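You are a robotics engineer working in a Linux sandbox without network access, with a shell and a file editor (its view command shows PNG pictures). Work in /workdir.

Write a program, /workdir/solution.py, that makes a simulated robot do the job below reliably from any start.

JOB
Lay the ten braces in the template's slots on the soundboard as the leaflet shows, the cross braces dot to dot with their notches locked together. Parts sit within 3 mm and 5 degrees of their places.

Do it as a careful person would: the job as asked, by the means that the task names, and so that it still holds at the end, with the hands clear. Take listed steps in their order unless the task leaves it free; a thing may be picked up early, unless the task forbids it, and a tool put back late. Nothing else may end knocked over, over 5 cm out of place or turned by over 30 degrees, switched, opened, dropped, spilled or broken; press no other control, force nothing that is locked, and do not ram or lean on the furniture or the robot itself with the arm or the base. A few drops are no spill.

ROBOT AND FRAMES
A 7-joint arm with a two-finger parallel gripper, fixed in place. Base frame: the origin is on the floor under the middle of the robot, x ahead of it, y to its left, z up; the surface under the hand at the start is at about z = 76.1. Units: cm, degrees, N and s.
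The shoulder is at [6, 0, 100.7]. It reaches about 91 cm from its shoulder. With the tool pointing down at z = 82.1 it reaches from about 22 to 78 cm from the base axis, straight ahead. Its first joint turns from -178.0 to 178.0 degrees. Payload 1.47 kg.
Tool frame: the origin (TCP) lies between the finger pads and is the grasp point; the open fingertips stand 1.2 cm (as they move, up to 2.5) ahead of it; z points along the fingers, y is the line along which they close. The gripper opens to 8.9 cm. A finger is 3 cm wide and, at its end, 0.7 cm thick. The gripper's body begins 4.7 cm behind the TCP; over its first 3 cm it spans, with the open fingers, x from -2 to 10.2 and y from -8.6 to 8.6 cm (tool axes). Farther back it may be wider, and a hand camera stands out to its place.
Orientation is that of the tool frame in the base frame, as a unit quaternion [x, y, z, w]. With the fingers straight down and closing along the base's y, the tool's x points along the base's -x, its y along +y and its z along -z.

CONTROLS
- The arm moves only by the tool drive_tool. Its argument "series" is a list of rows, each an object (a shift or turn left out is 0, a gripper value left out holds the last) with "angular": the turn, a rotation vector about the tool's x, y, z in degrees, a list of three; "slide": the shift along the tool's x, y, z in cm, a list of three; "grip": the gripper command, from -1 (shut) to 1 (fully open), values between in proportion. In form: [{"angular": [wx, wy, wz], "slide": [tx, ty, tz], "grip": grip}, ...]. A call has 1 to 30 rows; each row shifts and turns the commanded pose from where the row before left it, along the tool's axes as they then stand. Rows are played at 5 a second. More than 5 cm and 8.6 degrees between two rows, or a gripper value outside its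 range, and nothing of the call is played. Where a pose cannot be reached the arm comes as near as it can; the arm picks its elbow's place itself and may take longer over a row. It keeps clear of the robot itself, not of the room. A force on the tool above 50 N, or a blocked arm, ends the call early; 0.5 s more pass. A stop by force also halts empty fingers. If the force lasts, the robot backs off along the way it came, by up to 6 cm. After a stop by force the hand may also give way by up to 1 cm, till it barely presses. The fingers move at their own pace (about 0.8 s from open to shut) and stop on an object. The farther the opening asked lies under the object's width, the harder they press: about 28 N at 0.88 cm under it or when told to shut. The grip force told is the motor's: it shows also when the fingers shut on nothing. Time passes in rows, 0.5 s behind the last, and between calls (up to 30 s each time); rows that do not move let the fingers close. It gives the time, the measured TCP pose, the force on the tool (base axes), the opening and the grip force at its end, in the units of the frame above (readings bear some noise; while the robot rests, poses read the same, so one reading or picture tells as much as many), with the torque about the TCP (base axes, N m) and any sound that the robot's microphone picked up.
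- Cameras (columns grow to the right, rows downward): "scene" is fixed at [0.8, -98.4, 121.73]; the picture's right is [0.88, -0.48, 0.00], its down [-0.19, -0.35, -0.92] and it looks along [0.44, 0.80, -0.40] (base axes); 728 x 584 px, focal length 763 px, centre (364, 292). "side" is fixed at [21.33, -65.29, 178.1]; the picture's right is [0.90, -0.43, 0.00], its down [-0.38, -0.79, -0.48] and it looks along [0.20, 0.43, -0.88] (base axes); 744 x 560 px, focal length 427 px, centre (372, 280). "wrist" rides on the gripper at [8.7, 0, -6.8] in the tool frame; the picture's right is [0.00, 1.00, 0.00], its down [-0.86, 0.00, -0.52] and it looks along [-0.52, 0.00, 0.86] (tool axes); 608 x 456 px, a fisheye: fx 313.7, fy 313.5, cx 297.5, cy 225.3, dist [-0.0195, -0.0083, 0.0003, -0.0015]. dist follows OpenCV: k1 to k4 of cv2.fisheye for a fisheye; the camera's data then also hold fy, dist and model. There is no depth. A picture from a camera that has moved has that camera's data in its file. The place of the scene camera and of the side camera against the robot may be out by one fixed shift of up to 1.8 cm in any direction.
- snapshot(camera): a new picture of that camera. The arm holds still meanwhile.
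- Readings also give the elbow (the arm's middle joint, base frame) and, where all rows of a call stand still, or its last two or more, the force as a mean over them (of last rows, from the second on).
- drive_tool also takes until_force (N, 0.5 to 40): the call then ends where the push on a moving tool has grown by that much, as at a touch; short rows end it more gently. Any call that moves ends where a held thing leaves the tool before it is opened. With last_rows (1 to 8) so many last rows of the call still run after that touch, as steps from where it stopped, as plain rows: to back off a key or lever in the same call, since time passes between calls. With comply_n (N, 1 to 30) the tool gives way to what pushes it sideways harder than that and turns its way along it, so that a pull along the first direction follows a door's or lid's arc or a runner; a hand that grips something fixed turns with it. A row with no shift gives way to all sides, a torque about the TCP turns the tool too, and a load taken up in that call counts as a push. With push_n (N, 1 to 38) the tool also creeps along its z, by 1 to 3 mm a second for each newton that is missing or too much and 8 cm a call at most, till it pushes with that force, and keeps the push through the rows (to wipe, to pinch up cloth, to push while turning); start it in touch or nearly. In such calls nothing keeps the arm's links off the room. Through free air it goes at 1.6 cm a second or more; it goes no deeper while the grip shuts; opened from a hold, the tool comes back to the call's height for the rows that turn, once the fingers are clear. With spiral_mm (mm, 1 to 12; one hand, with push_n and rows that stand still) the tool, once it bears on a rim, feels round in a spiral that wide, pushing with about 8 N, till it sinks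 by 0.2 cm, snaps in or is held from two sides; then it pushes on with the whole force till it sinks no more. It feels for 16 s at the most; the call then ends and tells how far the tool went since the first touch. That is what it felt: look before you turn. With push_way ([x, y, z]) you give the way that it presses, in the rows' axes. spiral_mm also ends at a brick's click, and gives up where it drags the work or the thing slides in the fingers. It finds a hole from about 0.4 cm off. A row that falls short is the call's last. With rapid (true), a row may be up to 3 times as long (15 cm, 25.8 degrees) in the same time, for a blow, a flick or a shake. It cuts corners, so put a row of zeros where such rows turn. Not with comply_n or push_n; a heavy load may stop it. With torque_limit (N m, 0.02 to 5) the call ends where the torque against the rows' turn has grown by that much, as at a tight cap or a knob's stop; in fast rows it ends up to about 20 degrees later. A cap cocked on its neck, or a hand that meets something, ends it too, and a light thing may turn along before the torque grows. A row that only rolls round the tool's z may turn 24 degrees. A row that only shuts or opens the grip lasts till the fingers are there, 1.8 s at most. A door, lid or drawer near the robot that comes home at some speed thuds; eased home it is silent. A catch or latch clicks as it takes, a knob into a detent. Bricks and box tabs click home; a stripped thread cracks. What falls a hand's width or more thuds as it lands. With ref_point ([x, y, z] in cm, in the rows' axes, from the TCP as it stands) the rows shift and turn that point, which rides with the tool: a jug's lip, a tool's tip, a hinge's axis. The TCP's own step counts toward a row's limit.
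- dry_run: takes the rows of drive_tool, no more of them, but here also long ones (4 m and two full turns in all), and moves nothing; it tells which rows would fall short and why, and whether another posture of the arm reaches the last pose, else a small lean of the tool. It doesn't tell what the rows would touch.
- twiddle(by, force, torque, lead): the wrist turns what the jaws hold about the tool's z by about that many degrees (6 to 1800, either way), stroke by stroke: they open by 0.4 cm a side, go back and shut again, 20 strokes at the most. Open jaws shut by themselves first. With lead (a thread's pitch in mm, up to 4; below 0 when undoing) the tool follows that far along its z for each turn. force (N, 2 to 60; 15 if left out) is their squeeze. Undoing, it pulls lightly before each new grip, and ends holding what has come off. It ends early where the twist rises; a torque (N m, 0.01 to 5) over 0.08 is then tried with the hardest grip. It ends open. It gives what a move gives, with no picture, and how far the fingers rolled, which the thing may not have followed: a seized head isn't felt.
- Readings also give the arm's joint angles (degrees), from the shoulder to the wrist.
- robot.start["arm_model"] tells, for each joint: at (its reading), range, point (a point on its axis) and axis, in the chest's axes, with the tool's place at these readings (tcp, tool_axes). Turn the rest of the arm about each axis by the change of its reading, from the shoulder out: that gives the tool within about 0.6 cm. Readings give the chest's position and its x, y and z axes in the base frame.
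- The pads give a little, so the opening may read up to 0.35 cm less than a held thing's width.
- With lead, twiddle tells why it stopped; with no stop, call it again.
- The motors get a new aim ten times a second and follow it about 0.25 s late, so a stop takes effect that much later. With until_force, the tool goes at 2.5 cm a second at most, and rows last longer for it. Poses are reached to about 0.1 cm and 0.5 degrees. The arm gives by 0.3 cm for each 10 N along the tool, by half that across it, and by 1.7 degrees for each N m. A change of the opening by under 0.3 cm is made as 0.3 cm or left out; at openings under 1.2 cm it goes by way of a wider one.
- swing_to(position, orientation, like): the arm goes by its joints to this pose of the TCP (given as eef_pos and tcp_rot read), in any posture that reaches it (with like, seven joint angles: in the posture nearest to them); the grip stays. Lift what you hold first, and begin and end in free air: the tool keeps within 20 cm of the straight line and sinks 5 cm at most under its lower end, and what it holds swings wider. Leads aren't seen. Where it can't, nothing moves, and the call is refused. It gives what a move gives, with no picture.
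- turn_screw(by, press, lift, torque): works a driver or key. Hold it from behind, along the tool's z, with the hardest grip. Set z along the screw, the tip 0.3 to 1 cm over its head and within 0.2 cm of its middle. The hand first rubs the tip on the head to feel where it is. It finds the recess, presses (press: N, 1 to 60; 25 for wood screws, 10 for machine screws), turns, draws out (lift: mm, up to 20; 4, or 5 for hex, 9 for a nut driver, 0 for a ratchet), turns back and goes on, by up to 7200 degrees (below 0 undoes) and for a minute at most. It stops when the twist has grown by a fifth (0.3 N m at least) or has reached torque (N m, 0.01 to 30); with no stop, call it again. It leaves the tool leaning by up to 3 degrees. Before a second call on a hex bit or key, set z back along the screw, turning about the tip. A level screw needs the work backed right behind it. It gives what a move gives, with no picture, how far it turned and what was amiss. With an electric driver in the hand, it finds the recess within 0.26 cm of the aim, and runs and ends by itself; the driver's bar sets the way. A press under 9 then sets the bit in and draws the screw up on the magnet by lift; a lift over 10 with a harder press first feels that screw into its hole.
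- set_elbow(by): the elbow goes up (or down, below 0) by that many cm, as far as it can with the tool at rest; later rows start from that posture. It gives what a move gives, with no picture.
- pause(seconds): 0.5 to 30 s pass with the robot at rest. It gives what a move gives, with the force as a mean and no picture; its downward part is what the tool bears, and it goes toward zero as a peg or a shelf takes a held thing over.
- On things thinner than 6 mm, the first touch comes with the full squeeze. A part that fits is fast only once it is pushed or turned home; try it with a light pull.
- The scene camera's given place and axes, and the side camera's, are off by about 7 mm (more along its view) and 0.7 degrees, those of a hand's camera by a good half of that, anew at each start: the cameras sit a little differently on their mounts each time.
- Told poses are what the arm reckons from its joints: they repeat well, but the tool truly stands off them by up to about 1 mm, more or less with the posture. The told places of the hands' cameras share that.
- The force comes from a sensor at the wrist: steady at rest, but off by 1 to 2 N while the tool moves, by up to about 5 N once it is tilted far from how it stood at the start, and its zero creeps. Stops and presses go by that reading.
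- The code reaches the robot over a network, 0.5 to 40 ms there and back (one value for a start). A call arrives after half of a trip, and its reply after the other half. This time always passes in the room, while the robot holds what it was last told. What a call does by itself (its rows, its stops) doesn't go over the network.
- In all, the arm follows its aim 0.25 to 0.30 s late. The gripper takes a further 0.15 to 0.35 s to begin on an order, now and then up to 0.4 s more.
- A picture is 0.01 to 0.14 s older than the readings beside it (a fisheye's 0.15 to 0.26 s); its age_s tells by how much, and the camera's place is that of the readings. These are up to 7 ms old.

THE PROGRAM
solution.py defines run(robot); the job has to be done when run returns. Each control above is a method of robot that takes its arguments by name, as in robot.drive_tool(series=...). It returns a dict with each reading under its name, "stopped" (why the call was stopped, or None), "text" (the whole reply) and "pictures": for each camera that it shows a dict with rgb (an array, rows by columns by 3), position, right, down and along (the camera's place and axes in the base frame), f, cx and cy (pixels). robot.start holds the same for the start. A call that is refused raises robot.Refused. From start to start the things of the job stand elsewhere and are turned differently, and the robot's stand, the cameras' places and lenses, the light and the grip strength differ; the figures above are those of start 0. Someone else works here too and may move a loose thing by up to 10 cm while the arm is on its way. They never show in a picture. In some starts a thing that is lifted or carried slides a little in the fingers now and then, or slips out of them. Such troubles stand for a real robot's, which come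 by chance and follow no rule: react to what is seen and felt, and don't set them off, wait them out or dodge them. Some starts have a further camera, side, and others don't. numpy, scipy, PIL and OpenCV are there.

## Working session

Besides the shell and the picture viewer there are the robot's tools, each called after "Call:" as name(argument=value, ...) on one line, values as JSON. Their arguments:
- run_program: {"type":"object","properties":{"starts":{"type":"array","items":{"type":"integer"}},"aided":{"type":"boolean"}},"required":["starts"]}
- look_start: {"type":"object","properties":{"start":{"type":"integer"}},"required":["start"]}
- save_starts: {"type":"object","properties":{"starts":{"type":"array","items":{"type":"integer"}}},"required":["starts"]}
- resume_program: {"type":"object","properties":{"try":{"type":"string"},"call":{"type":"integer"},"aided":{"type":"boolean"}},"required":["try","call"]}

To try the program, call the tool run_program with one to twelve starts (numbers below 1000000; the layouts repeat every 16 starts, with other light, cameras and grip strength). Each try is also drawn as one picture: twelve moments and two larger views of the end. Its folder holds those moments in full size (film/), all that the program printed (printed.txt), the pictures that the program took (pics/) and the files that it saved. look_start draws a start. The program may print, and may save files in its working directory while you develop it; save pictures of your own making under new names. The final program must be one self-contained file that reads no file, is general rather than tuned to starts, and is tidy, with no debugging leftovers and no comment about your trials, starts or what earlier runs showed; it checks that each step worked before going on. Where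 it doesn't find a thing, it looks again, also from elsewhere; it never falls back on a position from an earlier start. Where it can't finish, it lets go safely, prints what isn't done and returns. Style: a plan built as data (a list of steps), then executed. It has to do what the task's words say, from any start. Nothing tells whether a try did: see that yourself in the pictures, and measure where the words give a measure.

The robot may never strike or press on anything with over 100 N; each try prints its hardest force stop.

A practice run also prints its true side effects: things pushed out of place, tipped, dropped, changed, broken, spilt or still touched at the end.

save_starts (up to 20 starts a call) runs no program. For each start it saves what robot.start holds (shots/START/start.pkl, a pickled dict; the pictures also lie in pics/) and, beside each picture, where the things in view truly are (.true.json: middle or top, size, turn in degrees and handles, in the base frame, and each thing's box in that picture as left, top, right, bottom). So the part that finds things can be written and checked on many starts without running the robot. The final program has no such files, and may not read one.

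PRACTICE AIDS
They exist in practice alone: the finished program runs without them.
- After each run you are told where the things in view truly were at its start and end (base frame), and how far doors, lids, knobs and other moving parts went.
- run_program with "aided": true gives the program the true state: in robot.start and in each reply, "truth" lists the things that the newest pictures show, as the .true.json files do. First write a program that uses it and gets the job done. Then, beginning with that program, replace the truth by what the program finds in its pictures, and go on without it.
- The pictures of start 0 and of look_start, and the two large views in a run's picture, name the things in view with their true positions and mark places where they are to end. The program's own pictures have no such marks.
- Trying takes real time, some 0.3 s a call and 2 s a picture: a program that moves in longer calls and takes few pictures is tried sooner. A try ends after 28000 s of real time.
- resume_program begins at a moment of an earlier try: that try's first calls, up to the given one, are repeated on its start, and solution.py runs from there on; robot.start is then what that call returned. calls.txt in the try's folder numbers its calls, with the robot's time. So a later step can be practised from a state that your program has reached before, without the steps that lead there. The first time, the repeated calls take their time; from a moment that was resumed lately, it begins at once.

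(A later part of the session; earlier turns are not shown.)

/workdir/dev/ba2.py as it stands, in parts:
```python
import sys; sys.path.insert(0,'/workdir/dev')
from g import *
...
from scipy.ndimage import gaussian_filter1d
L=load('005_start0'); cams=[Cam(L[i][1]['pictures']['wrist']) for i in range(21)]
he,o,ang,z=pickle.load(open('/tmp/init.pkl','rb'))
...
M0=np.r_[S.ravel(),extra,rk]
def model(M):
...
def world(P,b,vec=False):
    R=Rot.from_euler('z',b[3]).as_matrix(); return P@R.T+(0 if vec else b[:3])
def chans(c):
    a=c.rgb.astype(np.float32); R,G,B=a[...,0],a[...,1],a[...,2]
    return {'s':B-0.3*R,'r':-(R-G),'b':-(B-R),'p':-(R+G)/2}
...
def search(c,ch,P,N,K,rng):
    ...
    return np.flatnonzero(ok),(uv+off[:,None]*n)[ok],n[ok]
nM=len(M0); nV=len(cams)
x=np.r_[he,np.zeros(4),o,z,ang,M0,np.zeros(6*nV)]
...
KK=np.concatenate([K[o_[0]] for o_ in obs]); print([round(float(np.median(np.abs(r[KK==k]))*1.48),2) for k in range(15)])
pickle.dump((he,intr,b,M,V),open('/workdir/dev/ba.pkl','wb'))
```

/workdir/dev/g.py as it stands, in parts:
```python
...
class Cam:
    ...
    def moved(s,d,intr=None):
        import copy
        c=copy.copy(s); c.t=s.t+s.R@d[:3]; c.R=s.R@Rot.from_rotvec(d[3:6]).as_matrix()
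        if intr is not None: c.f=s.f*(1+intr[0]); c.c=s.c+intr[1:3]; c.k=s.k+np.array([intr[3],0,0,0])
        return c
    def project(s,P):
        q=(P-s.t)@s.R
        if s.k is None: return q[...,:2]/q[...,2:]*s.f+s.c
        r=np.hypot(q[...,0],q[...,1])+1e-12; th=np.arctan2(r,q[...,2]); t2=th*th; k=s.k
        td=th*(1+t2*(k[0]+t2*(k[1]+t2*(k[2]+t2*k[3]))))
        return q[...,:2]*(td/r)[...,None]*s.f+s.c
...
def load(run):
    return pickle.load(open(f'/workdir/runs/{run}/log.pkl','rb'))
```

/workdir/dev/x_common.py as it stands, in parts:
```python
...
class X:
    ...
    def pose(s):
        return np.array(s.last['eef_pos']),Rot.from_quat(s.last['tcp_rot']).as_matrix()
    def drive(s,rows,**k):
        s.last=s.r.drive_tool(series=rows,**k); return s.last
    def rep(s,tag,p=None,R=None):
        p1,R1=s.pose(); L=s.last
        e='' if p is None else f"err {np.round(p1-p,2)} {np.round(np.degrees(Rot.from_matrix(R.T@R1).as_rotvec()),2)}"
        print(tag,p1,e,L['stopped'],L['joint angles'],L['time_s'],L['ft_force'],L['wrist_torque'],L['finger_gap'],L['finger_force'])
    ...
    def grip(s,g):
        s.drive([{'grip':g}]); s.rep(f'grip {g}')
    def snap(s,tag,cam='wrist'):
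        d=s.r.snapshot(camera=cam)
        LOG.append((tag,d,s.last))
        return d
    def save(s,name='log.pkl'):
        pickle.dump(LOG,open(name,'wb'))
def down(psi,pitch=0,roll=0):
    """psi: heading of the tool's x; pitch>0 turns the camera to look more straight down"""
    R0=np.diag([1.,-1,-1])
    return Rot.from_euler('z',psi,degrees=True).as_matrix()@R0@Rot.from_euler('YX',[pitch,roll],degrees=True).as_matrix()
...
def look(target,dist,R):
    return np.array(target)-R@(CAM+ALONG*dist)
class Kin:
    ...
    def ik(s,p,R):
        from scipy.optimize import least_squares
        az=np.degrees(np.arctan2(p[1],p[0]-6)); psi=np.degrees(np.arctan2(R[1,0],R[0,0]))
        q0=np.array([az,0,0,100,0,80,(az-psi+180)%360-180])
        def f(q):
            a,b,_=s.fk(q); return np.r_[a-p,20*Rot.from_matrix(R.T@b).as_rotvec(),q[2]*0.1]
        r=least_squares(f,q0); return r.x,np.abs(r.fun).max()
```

View /tmp/a.png

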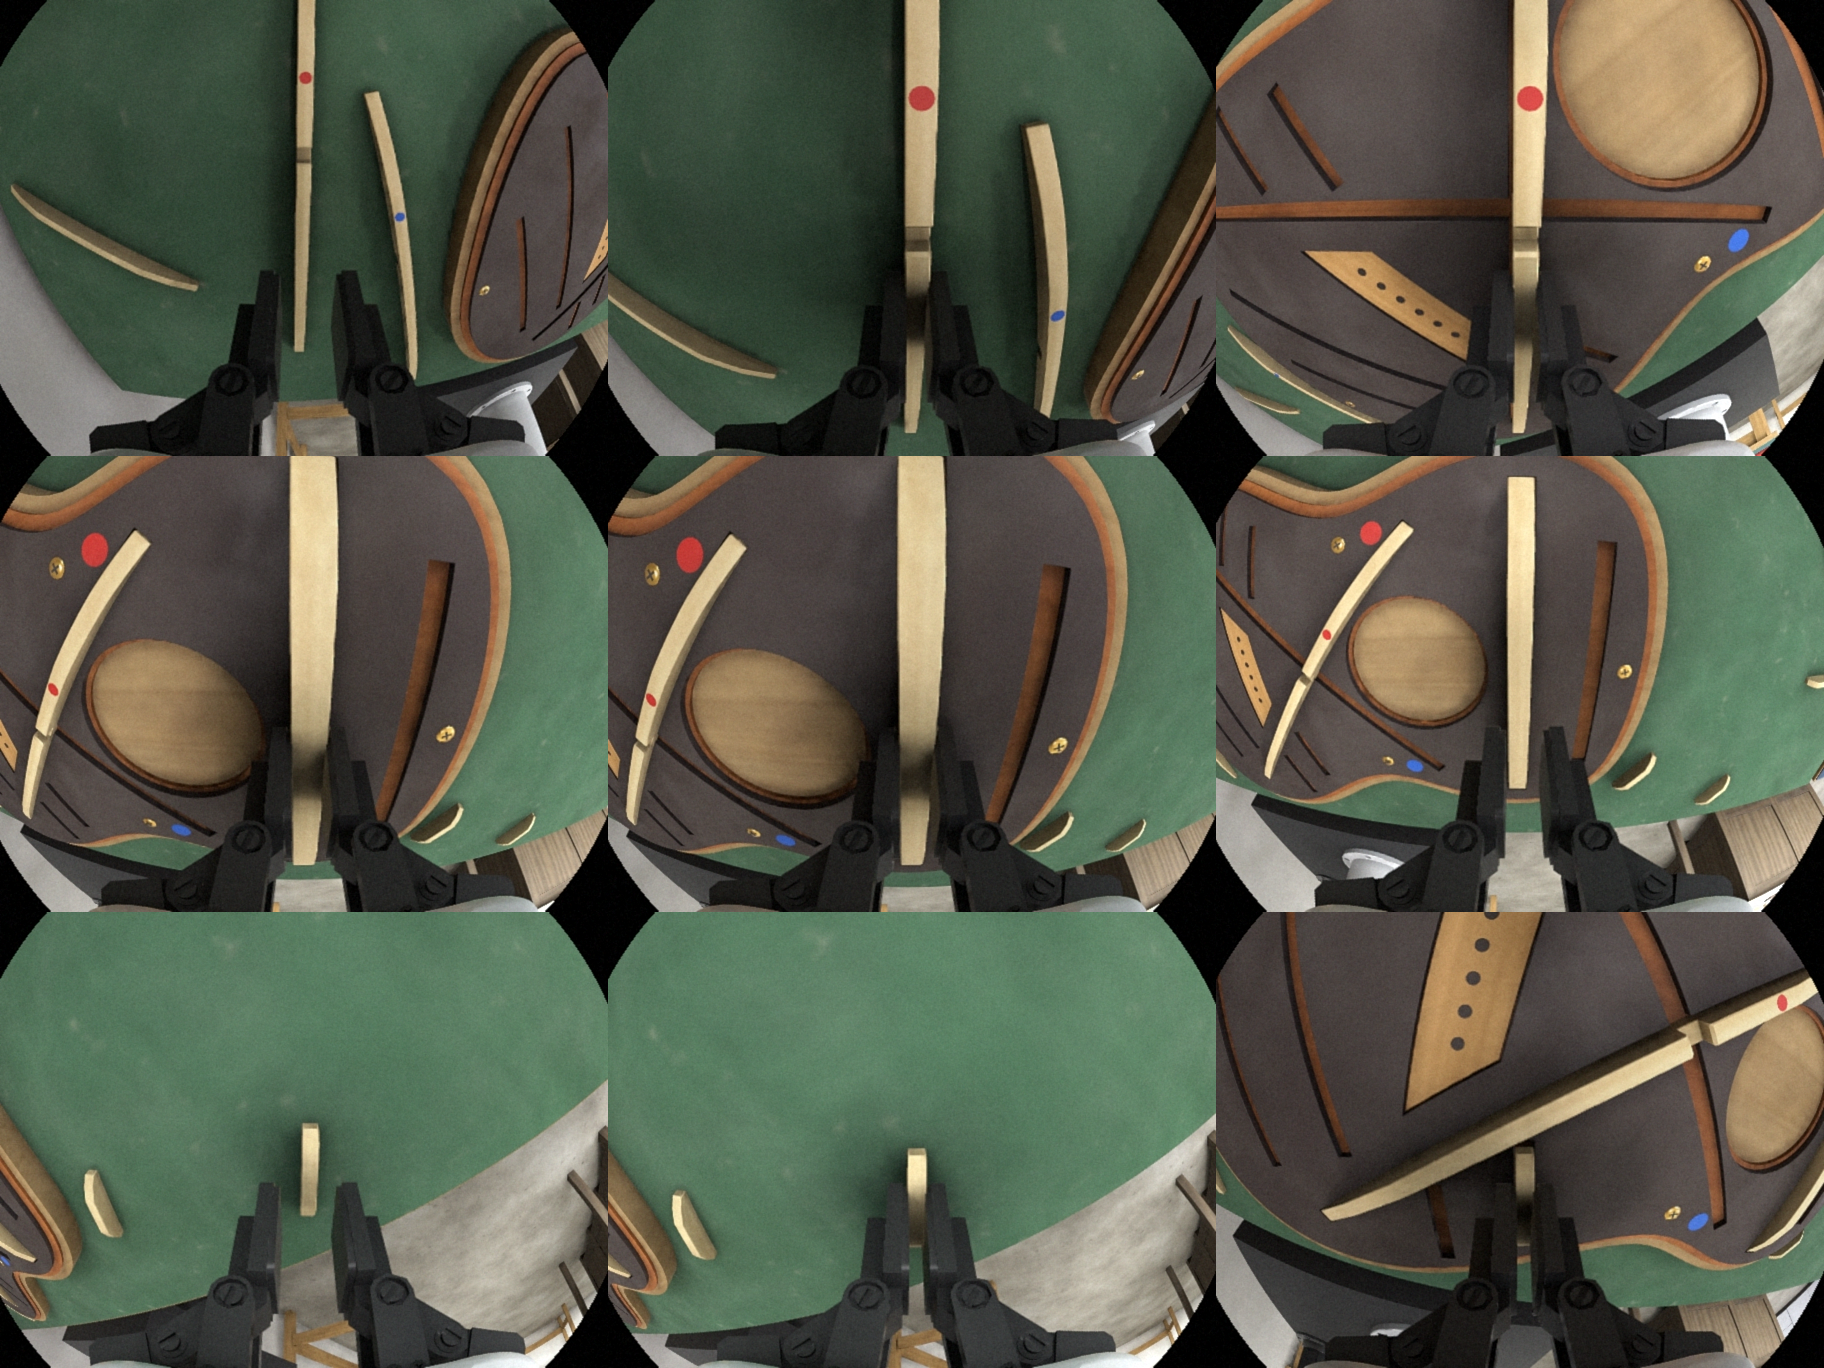

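Call:
run_program(starts=[0], aided=true)

```text
start 0: the program ran to its end; ended at 219 s after 290 calls; force stops 0; side effects: none; picture: runs/007_start0/film.png
truly, at the start (base frame, cm): red-dotted cross brace middle [46.1, 29.1, 74.8], turned -7.0 degrees; blue-dotted cross brace middle [37.8, 22.1, 74.8], turned 10.0 degrees; long tone bar middle [45.5, 45.5, 74.7], turned 54.0 degrees; short tone bar middle [57.5, -46.6, 74.7], turned -170.0 degrees; wide transverse brace middle [35.1, -35.6, 74.8], turned -7.0 degrees; narrow transverse brace middle [70.9, -33.5, 74.7], turned 26.0 degrees; finger brace middle [40.3, -56.9, 74.7], turned 50.0 degrees; finger brace middle [25.9, -41.3, 74.7], turned 145.0 degrees; finger brace middle [39.9, -50.9, 74.7], turned 95.0 degrees; finger brace middle [30.3, -30.3, 74.7], turned -36.0 degrees; leaflet middle [75.8, 1.8, 87.3], turned -77.0 degrees
truly, at the end (base frame, cm): red-dotted cross brace middle [46.1, 29.1, 74.8], turned -7.0 degrees; blue-dotted cross brace middle [37.8, 22.1, 74.8], turned 10.0 degrees; long tone bar middle [45.5, 45.5, 74.7], turned 54.0 degrees; short tone bar middle [57.5, -46.6, 74.7], turned -170.0 degrees; wide transverse brace middle [35.1, -35.6, 74.8], turned -7.0 degrees; narrow transverse brace middle [70.9, -33.5, 74.7], turned 26.0 degrees; finger brace middle [40.3, -56.9, 74.7], turned 50.0 degrees; finger brace middle [25.9, -41.3, 74.7], turned 145.0 degrees; finger brace middle [39.9, -50.9, 74.7], turned 95.0 degrees; finger brace middle [30.3, -30.3, 74.7], turned -36.0 degrees; leaflet middle [75.8, 1.8, 87.3], turned -77.0 degrees
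```

```bash
cd /workdir; python3 -c "
import pickle,glob,numpy as np
o=pickle.load(open(sorted(glob.glob('runs/*'))[-1]+'/sweep.pkl','rb'))
for b in range(12):
    B=o[b*24:b*24+24]; k,ax=B[0][:2]; A=np.array([r[2:] for r in B],float)
    print(k,ax); col=1+ax+(3 if k=='angular' else 0)
    print(' cmd ',' '.join(f'{v*100:4.0f}' for v in A[:,0])); print(' got ',' '.join(f'{v*100:4.0f}' for v in A[:,col]))
    if b in (0,6):
        for j in (1,6,7,9,13): print(' c',j,' '.join(f'{(v-A[0,j])*100:4.0f}' for v in A[:,j]))
"
```

```text
slide 1
 cmd     2    5    8   10   12   15   18   20   22   25   27   30   27   25   22   20   18   15   12   10    8    5    3    0
 got    -2   -2    8    7    7    7    7   24   23   23   23   23   23   23   23   23   23    8    9    9    9    9   -2   -2
 c 1    0    0   -4   -4   -4   -4   -4   -1   -1   -1   -1   -1   -1   -1   -1   -1   -1   -3   -3   -3   -3   -3    1    1
 c 6    0    0   11    0    0    0    0    0    0    0    0    0    0    0    0    0    0    0    0    0    0    0    0    0
 c 7    0    0  -10  -10  -10  -10  -10  -20  -20  -20  -20  -20  -20  -20  -20  -20  -20  -10  -10  -10  -10  -10    0    0
 c 9    0    0    0    0    0    0    0  -20  -10  -10  -10  -10  -10  -10  -10  -10  -10    0    0    0    0    0    0    0
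 c 13    0    0  -10  -10  -10  -10  -10  -30  -30  -30  -30  -30  -30  -30  -30  -30  -30  -10  -10  -10  -10  -10    0    0
slide 0
 cmd     2    5    8   10   12   15   18   20   22   25   27   30   27   25   22   20   18   15   12   10    8    5    3    0
 got     2    2    2    2   11   11   11   11   16   16   25   24   25   25   25   16   17   11   11   11    3    3    3    3
slide 2
 cmd     2    5    8   10   12   15   18   20   22   25   27   30   27   25   22   20   18   15   12   10    8    5    3    0
 got    -1   -1    9    8    8    8    8   20   18   18   18   18   18   18   18   18   18    8    9    9    9    9   -4   -3
angular 2
 cmd    10   20   30   40   50   60   70   80   90  100  110  120  110  100   90   80   70   60   50   40   30   20   10    0
 got   -11  -11   46   46   46   46   46   92   92   92   92   92   92   92   92   92   92   34   34   34   34   34  -11  -11
angular 1
 cmd    10   20   30   40   50   60   70   80   90  100  110  120  110  100   90   80   70   60   50   40   30   20   10    0
 got     0    0   34   34   34   34   34   34  115  115  115  115  115  115  115  115  115   34   34   34   34   34    0    0
angular 0
 cmd    10   20   30   40   50   60   70   80   90  100  110  120  110  100   90   80   70   60   50   40   30   20   10    0
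 got    11   11   11   11   46   46   46   80   80   80  126  126  126  126  126   80   80   80   80   46   11   11   11   11
slide 1
 cmd     2    5    8   10   12   15   18   20   22   25   27   30   27   25   22   20   18   15   12   10    8    5    3    0
 got    -3   -3    9    8    9    9    9   20   18   18   18   18   18   18   18   18   18   18    8   10    9   10   10   -4
 c 1    0    0    1    2    1    1    1    5    3    3    3    3    3    3    3    3    3    3    2    3    3    3    3    2
 c 6    0    0    0    0    0    0    0    0    0    0    0    0    0    0    0    0    0    0    0    0    0    0    0    0
 c 7    0    0    0    0    0    0    0    0    0    0    0    0    0    0    0    0    0    0    0    0    0    0    0    0
 c 9    0    0    0    0    0    0    0    0    0    0    0    0    0    0    0    0    0    0    0    0    0    0    0    0
 c 13    0    0  -10  -10  -10  -10  -10  -20  -20  -20  -20  -20  -20  -20  -20  -20  -20  -20  -10  -10  -10  -10  -10    0
slide 0
 cmd     2    5    8   10   12   15   18   20   22   25   27   30   27   25   22   20   18   15   12   10    8    5    3    0
 got     1    0    1   12   10   11   10   11   24   23   23   23   23   23   23   23    9   10   10   10   10   -1   -0   -0
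slide 2
 cmd     2    5    8   10   12   15   18   20   22   25   27   30   27   25   22   20   18   15   12   10    8    5    3    0
 got     2    2    2    2   14   13   13   13   13   23   22   22   22   22   22   10   11   11   11   11    1    2    2    2
angular 2
 cmd    10   20   30   40   50   60   70   80   90  100  110  120  110  100   90   80   70   60   50   40   30   20   10    0
 got   -17   34   34   34   34   34   81   81   81   81   81  128  128  128   81   81   81   81   81   30   30   30   30   30
angular 1
 cmd    10   20   30   40   50   60   70   80   90  100  110  120  110  100   90   80   70   60   50   40   30   20   10    0
 got     4    4    4   51   51   51   51   51   98   98   98   98   98   98   98   98   98   47   51   47   47   47    4    4
angular 0
 cmd    10   20   30   40   50   60   70   80   90  100  110  120  110  100   90   80   70   60   50   40   30   20   10    0
 got   -11  -11   36   36   36   36   36   94   94   94   94   94   94   94   94   94   94   94   36   36   36   36   36   -7
```

```bash
cd /workdir; cat dev/x_common.py > solution.py; cat >> solution.py <<'EOF'
def run(robot):
    x=X(robot); K=Kin(robot.start)
    def swing(p,R):
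        q,_=K.ik(np.array(p,float),R)
        x.last=robot.swing_to(position=[float(v) for v in p],orientation=[float(v) for v in Rot.from_matrix(R).as_quat()],like=[float(v) for v in q]); x.last=robot.pause(seconds=0.5); x.rep('swing',np.array(p),R)
    def st(tag):
        p,R=x.pose(); print(tag,np.round(R0.T@(p-p0),2),np.round(np.degrees(Rot.from_matrix(R0.T@R).as_rotvec()),2),x.last['time_s'])
    p0=np.array([44,-4,86.]); R0=down(-37); swing(p0,R0); st('start')
    for i in range(4):
        a=3.2; x.drive([{'angular':[a,0,0]},{},{'angular':[0,a,0]},{},{'angular':[-a,0,0]},{},{'angular':[0,-a,0]},{}]); st('comm 0.18')
    for i in range(4):
        a=3.2; x.drive([{'angular':[a,0,0]},{'angular':[0,-a/2,0]},{'angular':[-a,0,0]},{'angular':[0,a/2,0]}]); st('comm -0.09')
    for i in range(5):
        x.drive([{'angular':[0,0,1.84]},{},{'slide':[1,0,0]},{},{'angular':[0,0,-1.84]},{},{'slide':[-1,0,0]},{}]); st('y 0.032')
    R=down(28); swing([38,-45,84],R); x.grip(-0.6); x.snap('hand','scene'); x.snap('hand','side')
    R=down(-62); swing([38,-45,84],R); x.snap('hand','scene'); x.snap('hand','side'); x.grip(1)
    T={t['name']:t for t in robot.start['truth']}
    for n,flips in (('short tone bar',(0,)),('narrow transverse brace',(0,)),('wide transverse brace',(0,180)),('finger brace',(0,180)),('long tone bar',(0,180))):
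        t=T[n]
        for fl in flips:
            az=np.degrees(np.arctan2(t['centre'][1],t['centre'][0]-6))
            psi=t['yaw']+90+fl
            if len(flips)==1 and np.cos(np.radians(psi-az))>0: psi+=180
            for pitch in (-15,25):
                R=down(psi,pitch); p=look(t['centre'],18,R)
                try: swing(p,R); x.snap(n)
                except robot.Refused as e: print(n,e)
    for az in (-50,-17,17,50):
        R=down(az,30); swing([6+48*np.cos(np.radians(az)),48*np.sin(np.radians(az)),106],R); x.snap('survey')
    x.save()
EOF
```

```text
(no output)
```

Call:
run_program(starts=[0], aided=true)

```text
start 0: the program ran to its end; ended at 106 s after 81 calls; force stops 0; side effects: none; picture: runs/008_start0/film.png
truly, at the start (base frame, cm): red-dotted cross brace middle [46.1, 29.1, 74.8], turned -7.0 degrees; blue-dotted cross brace middle [37.8, 22.1, 74.8], turned 10.0 degrees; long tone bar middle [45.5, 45.5, 74.7], turned 54.0 degrees; short tone bar middle [57.5, -46.6, 74.7], turned -170.0 degrees; wide transverse brace middle [35.1, -35.6, 74.8], turned -7.0 degrees; narrow transverse brace middle [70.9, -33.5, 74.7], turned 26.0 degrees; finger brace middle [40.3, -56.9, 74.7], turned 50.0 degrees; finger brace middle [25.9, -41.3, 74.7], turned 145.0 degrees; finger brace middle [39.9, -50.9, 74.7], turned 95.0 degrees; finger brace middle [30.3, -30.3, 74.7], turned -36.0 degrees; leaflet middle [75.8, 1.8, 87.3], turned -77.0 degrees
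truly, at the end (base frame, cm): red-dotted cross brace middle [46.1, 29.1, 74.8], turned -7.0 degrees; blue-dotted cross brace middle [37.8, 22.1, 74.8], turned 10.0 degrees; long tone bar middle [45.5, 45.5, 74.7], turned 54.0 degrees; short tone bar middle [57.5, -46.6, 74.7], turned -170.0 degrees; wide transverse brace middle [35.1, -35.6, 74.8], turned -7.0 degrees; narrow transverse brace middle [70.9, -33.5, 74.7], turned 26.0 degrees; finger brace middle [40.3, -56.9, 74.7], turned 50.0 degrees; finger brace middle [25.9, -41.3, 74.7], turned 145.0 degrees; finger brace middle [39.9, -50.9, 74.7], turned 95.0 degrees; finger brace middle [30.3, -30.3, 74.7], turned -36.0 degrees
4, 15.5, 70.6, -150.8] 52.4 [-0.1, -0.7, 0.1] [0.08, -0.01, 0.0] 8.85 0.0
swing [ 34.69 -38.42  82.99] err [-0.06  0.02 -0.01] [ 0.21  0.   -0.07] None [-54.5, 20.4, -2.9, 113.0, 12.4, 58.8, 32.0] 57.8 [-0.4, -0.3, -0.1] [0.05, -0.06, -0.01] 8.85 0.1
swing [ 35.51 -32.52  82.93] err [0.04 0.03 0.01] [ 0.06  0.04 -0.01] None [-41.4, 2.3, -2.1, 143.8, -48.7, 26.6, 96.2] 60.8 [-0.4, -0.3, -0.3] [0.01, -0.05, 0.02] 8.85 0.0
swing [ 32.04 -27.95  82.88] err [ 0.06  0.03 -0.02] [-0.12 -0.16  0.16] None [-37.7, -3.0, -3.6, 146.8, -25.6, 37.4, -74.6] 65.9 [-0.2, -0.4, -0.3] [0.05, -0.03, 0.01] 8.85 0.0
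swing [ 28.52 -32.78  82.8 ] err [ 0.03  0.01 -0.02] [ 0.01 -0.1   0.03] None [-64.0, 8.4, -1.8, 131.8, 26.4, 55.9, -138.0] 68.9 [-0.2, -0.4, 0.1] [0.05, -0.02, 0.02] 8.85 0.0
swing [ 28.6  -32.6   82.93] err [-0.02  0.02  0.03] [ 0.23 -0.21 -0.3 ] None [-49.2, 3.8, -12.1, 137.0, 19.9, 47.5, 49.8] 74.3 [0.0, -0.1, -0.1] [0.03, -0.01, 0.0] 8.85 0.1
swing [ 32.1  -27.81  82.81] err [-0.01  0.   -0.01] [-0.12 -0.31 -0.1 ] None [-34.0, -1.2, -2.5, 145.4, -38.3, 42.6, 119.7] 77.5 [-0.3, -0.3, -0.1] [0.03, -0.04, 0.01] 8.85 0.0
swing [43.21 47.2  82.89] err [ 0.03  0.02 -0.01] [ 0.09 -0.    0.05] None [54.9, 34.4, 2.0, 93.0, -19.8, 55.0, -75.6] 83.0 [-0.4, -0.2, -0.1] [0.03, -0.07, 0.02] 8.85 0.1
swing [48.   43.73 82.84] err [0.01 0.04 0.02] [ 0.18  0.22 -0.02] None [35.8, 40.4, 2.9, 83.9, 24.6, 65.2, -118.4] 85.7 [-0.4, -0.4, -0.1] [0.06, -0.05, -0.04] 8.85 0.1
swing [47.82 43.83 82.93] err [0.   0.01 0.03] [-0.22 -0.15 -0.02] None [41.8, 37.2, -0.4, 87.9, 17.3, 59.6, 68.0] 91.1 [-0.1, -0.1, 0.0] [0.02, -0.02, 0.0] 8.85 0.1
swing [43.01 47.32 82.83] err [-0.    0.01  0.01] [ 0.03 -0.24  0.02] None [59.7, 36.0, 0.4, 91.8, -29.6, 58.6, 113.1] 93.7 [0.1, -0.4, 0.1] [0.05, 0.02, 0.02] 8.85 0.0
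swing [ 36.88 -36.77 106.04] err [0.03 0.   0.04] [ 0.12 -0.13 -0.02] None [-48.8, -20.6, -1.1, 133.8, -0.5, 36.9, 0.3] 97.7 [-0.4, -0.1, 0.0] [0.01, -0.06, 0.03] 8.85 0.0
swing [ 51.92 -14.14 106.04] err [ 0.02 -0.11  0.04] [-0.07 -0.11 -0.12] None [-16.5, -20.6, -0.6, 133.7, -0.3, 37.0, 0.0] 100.9 [-0.5, -0.4, 0.1] [0.07, -0.05, 0.05] 8.85 0.1
swing [ 51.87  13.91 105.96] err [-0.03 -0.12 -0.04] [-0.16 -0.01  0.04] None [16.6, -20.8, 0.2, 134.1, 0.1, 36.8, -0.1] 103.3 [0.0, -0.5, 0.0] [0.08, 0.0, 0.05] 8.85 0.1
swing [ 36.82  36.6  105.99] err [-0.03 -0.17 -0.01] [-0.07  0.18  0.25] None [48.8, -21.1, 1.0, 134.4, 0.8, 36.5, -0.4] 105.7 [-0.2, -0.3, 0.1] [0.04, -0.02, 0.01] 8.85 0.0
```

```bash
cd /workdir; cat $(ls -d runs/*|tail -1)/printed.txt | cut -c1-150 | head -42
```

```text
swing [44.01 -3.97 86.03] err [0.01 0.03 0.03] [-0.11  0.04  0.2 ] None [-11.0, -7.1, 5.0, 144.0, 0.8, 43.2, 30.6] 4.4 [-0.3, 0.0, 0.4] [0.0, -0.05, 0
start [-0.01 -0.03 -0.03] [-0.11  0.04  0.2 ] 4.4
comm 0.18 [ 0.02 -0.01 -0.06] [0.15 0.07 0.09] 6.5
comm 0.18 [ 0.03 -0.01  0.02] [-0.04 -0.11  0.45] 8.6
comm 0.18 [-0.03  0.05  0.02] [0.   0.   0.45] 10.8
comm 0.18 [-0.04  0.03  0.02] [0.15 0.07 0.81] 12.9
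comm -0.09 [-0.02  0.04  0.02] [ 0.14 -0.29  0.7 ] 14.2
comm -0.09 [-0.05  0.04  0.  ] [0.04 0.11 0.7 ] 15.7
comm -0.09 [0.   0.   0.01] [ 0.11 -0.04  0.45] 17.1
comm -0.09 [-0.04 -0.06  0.  ] [ 0.18 -0.18  0.45] 18.5
y 0.032 [-0.01  0.05  0.  ] [ 0.18 -0.18  0.56] 20.6
y 0.032 [-0.06  0.07  0.01] [0.29 0.14 0.3 ] 22.7
y 0.032 [ 0.02  0.14 -0.02] [0.  0.  0.3] 24.9
y 0.032 [ 0.02  0.15 -0.02] [-0.04 -0.11  0.3 ] 27.0
y 0.032 [0.03 0.17 0.  ] [-0.04 -0.11  0.45] 29.1
swing [ 38.   -44.99  84.03] err [0.   0.01 0.03] [-0.11 -0.03 -0.02] None [-52.8, 23.9, -1.9, 107.2, 1.0, 48.8, -83.2] 33.1 [-0.1, 0.0, 0.0] [0.0, -0
grip -0.6 [ 38.   -44.99  84.03]  None [-52.8, 23.9, -1.9, 107.2, 1.0, 48.8, -83.2] 34.9 [-0.2, 0.0, -0.1] [0.0, -0.02, 0.01] 1.8 0.0
swing [ 37.99 -44.97  84.03] err [-0.01  0.03  0.03] [-0.06 -0.1  -0.15] None [-54.5, 24.0, -0.1, 107.1, 0.1, 49.0, 7.1] 38.4 [-0.5, -0.3, -0.1] [0.04
grip 1 [ 37.98 -44.97  84.02]  None [-54.5, 24.0, -0.1, 107.1, 0.1, 49.0, 7.1] 40.2 [-0.5, -0.3, -0.1] [0.04, -0.08, 0.0] 8.85 0.1
swing [ 56.98 -43.81  82.86] err [-0.02 -0.03 -0.04] [-0.09  0.07 -0.05] None [-39.0, 40.1, 0.9, 86.5, -15.3, 43.0, -128.1] 44.6 [-0.4, -0.3, 0.1] [0.
short tone bar it found no way there; nothing moved
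swing [ 69.65 -30.92  82.91] err [0.01 0.01 0.01] [ 0.02  0.08 -0.05] None [-24.1, 47.6, 0.9, 73.5, -13.8, 48.3, -131.4] 46.7 [-0.2, -0.2, -0.3] [0.01
narrow transverse brace it found no way there; nothing moved
swing [ 35.45 -32.78  82.96] err [ 0.   -0.02 -0.04] [ 0.07 -0.15  0.11] None [-42.0, 3.2, -3.3, 141.4, -25.2, 28.2, -106.6] 49.8 [-0.2, -0.4, -0.3] [
swing [ 34.71 -38.65  82.91] err [-0.02  0.   -0.01] [-0.06 -0.04  0.13] None [-60.4, 27.1, 0.4, 103.4, 15.5, 70.6, -150.8] 52.4 [-0.1, -0.7, 0.1] [0.
swing [ 34.69 -38.42  82.99] err [-0.06  0.02 -0.01] [ 0.21  0.   -0.07] None [-54.5, 20.4, -2.9, 113.0, 12.4, 58.8, 32.0] 57.8 [-0.4, -0.3, -0.1] [0.
swing [ 35.51 -32.52  82.93] err [0.04 0.03 0.01] [ 0.06  0.04 -0.01] None [-41.4, 2.3, -2.1, 143.8, -48.7, 26.6, 96.2] 60.8 [-0.4, -0.3, -0.3] [0.01,
swing [ 32.04 -27.95  82.88] err [ 0.06  0.03 -0.02] [-0.12 -0.16  0.16] None [-37.7, -3.0, -3.6, 146.8, -25.6, 37.4, -74.6] 65.9 [-0.2, -0.4, -0.3] [
swing [ 28.52 -32.78  82.8 ] err [ 0.03  0.01 -0.02] [ 0.01 -0.1   0.03] None [-64.0, 8.4, -1.8, 131.8, 26.4, 55.9, -138.0] 68.9 [-0.2, -0.4, 0.1] [0.
swing [ 28.6  -32.6   82.93] err [-0.02  0.02  0.03] [ 0.23 -0.21 -0.3 ] None [-49.2, 3.8, -12.1, 137.0, 19.9, 47.5, 49.8] 74.3 [0.0, -0.1, -0.1] [0.0
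swing [ 32.1  -27.81  82.81] err [-0.01  0.   -0.01] [-0.12 -0.31 -0.1 ] None [-34.0, -1.2, -2.5, 145.4, -38.3, 42.6, 119.7] 77.5 [-0.3, -0.3, -0.1] [
swing [43.21 47.2  82.89] err [ 0.03  0.02 -0.01] [ 0.09 -0.    0.05] None [54.9, 34.4, 2.0, 93.0, -19.8, 55.0, -75.6] 83.0 [-0.4, -0.2, -0.1] [0.03, 
swing [48.   43.73 82.84] err [0.01 0.04 0.02] [ 0.18  0.22 -0.02] None [35.8, 40.4, 2.9, 83.9, 24.6, 65.2, -118.4] 85.7 [-0.4, -0.4, -0.1] [0.06, -0.
swing [47.82 43.83 82.93] err [0.   0.01 0.03] [-0.22 -0.15 -0.02] None [41.8, 37.2, -0.4, 87.9, 17.3, 59.6, 68.0] 91.1 [-0.1, -0.1, 0.0] [0.02, -0.02
swing [43.01 47.32 82.83] err [-0.    0.01  0.01] [ 0.03 -0.24  0.02] None [59.7, 36.0, 0.4, 91.8, -29.6, 58.6, 113.1] 93.7 [0.1, -0.4, 0.1] [0.05, 0.
swing [ 36.88 -36.77 106.04] err [0.03 0.   0.04] [ 0.12 -0.13 -0.02] None [-48.8, -20.6, -1.1, 133.8, -0.5, 36.9, 0.3] 97.7 [-0.4, -0.1, 0.0] [0.01, 
swing [ 51.92 -14.14 106.04] err [ 0.02 -0.11  0.04] [-0.07 -0.11 -0.12] None [-16.5, -20.6, -0.6, 133.7, -0.3, 37.0, 0.0] 100.9 [-0.5, -0.4, 0.1] [0.
swing [ 51.87  13.91 105.96] err [-0.03 -0.12 -0.04] [-0.16 -0.01  0.04] None [16.6, -20.8, 0.2, 134.1, 0.1, 36.8, -0.1] 103.3 [0.0, -0.5, 0.0] [0.08,
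swing [ 36.82  36.6  105.99] err [-0.03 -0.17 -0.01] [-0.07  0.18  0.25] None [48.8, -21.1, 1.0, 134.4, 0.8, 36.5, -0.4] 105.7 [-0.2, -0.3, 0.1] [0.04
```

```bash
cd /workdir; cat > /tmp/t.py <<'EOF'
import sys; sys.path.insert(0,'/workdir/dev')
src=open('/workdir/dev/ba2.py').read()
exec(src[:src.index('nM=len(M0)')])
he,intr,b,M,V=pickle.load(open('/workdir/dev/ba.pkl','rb'))
P,N,K=model(M); P=world(P,b); N=world(N,b,True); m=K!=14; P,N,K=P[m],N[m],K[m]
L=[l for l in load('006_start0') if l[0].startswith('micro')]
R0=np.diag([1.,-1,-1]); RC=np.array([[0,1,0],[-0.8557,0,-0.5175],[-0.5175,0,0.8557]]).T; TC=np.array([8.66,0,-6.75])
def tool(c):
    R=c.R@RC.T; return np.r_[R0.T@(c.t-R@TC-[44,-4,84]),np.degrees(Rot.from_matrix(R0.T@R).as_rotvec())]
for tag,d,l in L:
    c=Cam(d['pictures']['wrist']); ch=chans(c); v=np.zeros(6)
    for rng in (4,2,1.5):
        idx,uv,n=search(c.moved(v).moved(he),ch,P,N,K,rng)
        v=least_squares(lambda v:np.sum((c.moved(v).moved(he).project(P[idx])-uv)*n,1),v,loss='cauchy',f_scale=0.4).x
    e=np.r_[R0.T@(np.array(l['eef_pos'])-[44,-4,84]),np.degrees(Rot.from_matrix(R0.T@Rot.from_quat(l['tcp_rot']).as_matrix()).as_rotvec())]
    f=lambda a:' '.join(f'{q*100:4.0f}' for q in a)
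    print(f'{tag[6:]:11s}',f(e),' | ',f(tool(c)),' | ',f(tool(c.moved(v))))
EOF
python3 /tmp/t.py
```

```text
zero          -3    4   -5  -11  -11   23  |    -2    3   -6  -14  -17   29  |    -6    2   -2  -14  -19   25
zero          -3    4   -4  -11  -11   23  |    -2    3   -6  -14  -17   29  |    -6    2   -2  -14  -19   25
y 0.02        -3    4   -4  -11  -11   23  |    -2    3   -6  -14  -17   29  |    -6    2   -2  -13  -18   25
y 0.02        -3    4   -4  -11  -11   23  |    -2    3   -6  -14  -17   29  |    -6    2   -2  -13  -17   25
y 0.02        -3    4   -4  -11  -11   23  |    -2    3   -6  -14  -17   29  |    -6    2   -2  -13  -17   25
y -0.02       -3    4   -4  -11  -11   23  |    -2    3   -6  -14  -17   29  |    -6    2   -2  -13  -19   25
y 0.05        -3    4   -4  -11  -11   23  |    -2    3   -6  -14  -17   29  |    -6    2   -2  -14  -20   24
y 0.05         2   18   -6  -11  -11   34  |     3   17   -3  -13  -15   30  |    -2   17   -2  -12  -19   27
y -0.05       -2    5   -3  -11  -11   23  |     0    3   -4  -13  -15   28  |    -5    1   -2  -14  -20   23
y -0.05       -2    6   -3  -11  -11   23  |     0    4   -4  -12  -15   29  |    -6    2   -2  -13  -18   25
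y 0.1          2   20   -2  -11  -11   34  |     2   17   -3  -11  -15   30  |    -2   17   -2  -12  -17   27
y -0.1        -4    4   -2  -11  -11   23  |    -5    2   -5  -13  -16   28  |    -5    1   -2  -13  -18   24
y 0.3         -2   30   -2  -11  -11   34  |    -2   29   -6  -13  -17   30  |    -6   29   -2  -11  -18   28
y -0.3         0    6   -3  -11  -11   23  |     0    3   -6  -12  -15   29  |    -5    4   -2  -15  -18   22
yaw 0.1       -1    7   -2  -11  -11   23  |     0    4   -6  -12  -16   30  |    -5    5   -2  -13  -20   25
yaw 0.1       -1    7   -3  -11  -11   23  |     0    4   -6  -12  -15   30  |    -5    5   -2  -13  -19   25
yaw -0.1      -1    7   -3  -11  -11   23  |     0    4   -6  -12  -15   30  |    -4    5   -2  -12  -20   26
yaw 0.3       -1    7   -2  -11  -11   23  |     0    4   -6  -12  -15   31  |    -4    5   -2  -13  -21   26
yaw -0.3      -1    7   -3  -11  -11   23  |     0    4   -6  -12  -15   30  |    -4    5   -2  -13  -21   24
yaw 1         -1    7   -2  -11  -11  126  |     0    8   -4  -13  -16  131  |    -5    5   -2  -13  -18  127
yaw -1        -1    7   -3  -11  -11   23  |    -1    8   -5  -12  -15   27  |    -5    6   -2  -13  -20   25
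z 0.1         -1    8    8  -11  -11   34  |    -1    7    6  -13  -16   29  |    -5    5    9  -14  -20   26
z 0.2         -1    9   28  -11  -11   23  |    -1    9   28  -13  -17   30  |    -6    5   31  -13  -22   25
z 0.3          1    8   59  -11  -11   23  |     2    7   58  -13  -19   29  |    -3    5   61  -12  -25   26
z 0.5         -1    4  111  -11  -11   23  |    -1    2  111  -13  -15   29  |    -5    2  113  -12  -15   25
z 1            1    3  207  -11  -11   23  |     1    3  207  -13  -19   30  |    -1    2  210  -13  -21   26
z -1          -3    3  111  -11  -11   34  |    -2    2  109  -13  -13   30  |    -8    1  113  -11  -12   28
z 2           -5   -1  308  -11  -11   34  |    -5   -1  310  -13  -20   30  |   -11   -3  316  -14  -28   28
z -2           0    4  109  -11    0   23  |    -1    3  106  -14  -11   29  |    -9   -2  109  -12  -11   28
z 5x0.2 uf    -2    6  216  -11  -11   34  |     1    3  216  -13  -16   30  |    -1    2  206  -13  -16   25
z 5x0.2 uf     1    6  310  -11  -11   34  |     3    3  308  -11  -19   31  |    -2    2  312  -16  -24   27
```

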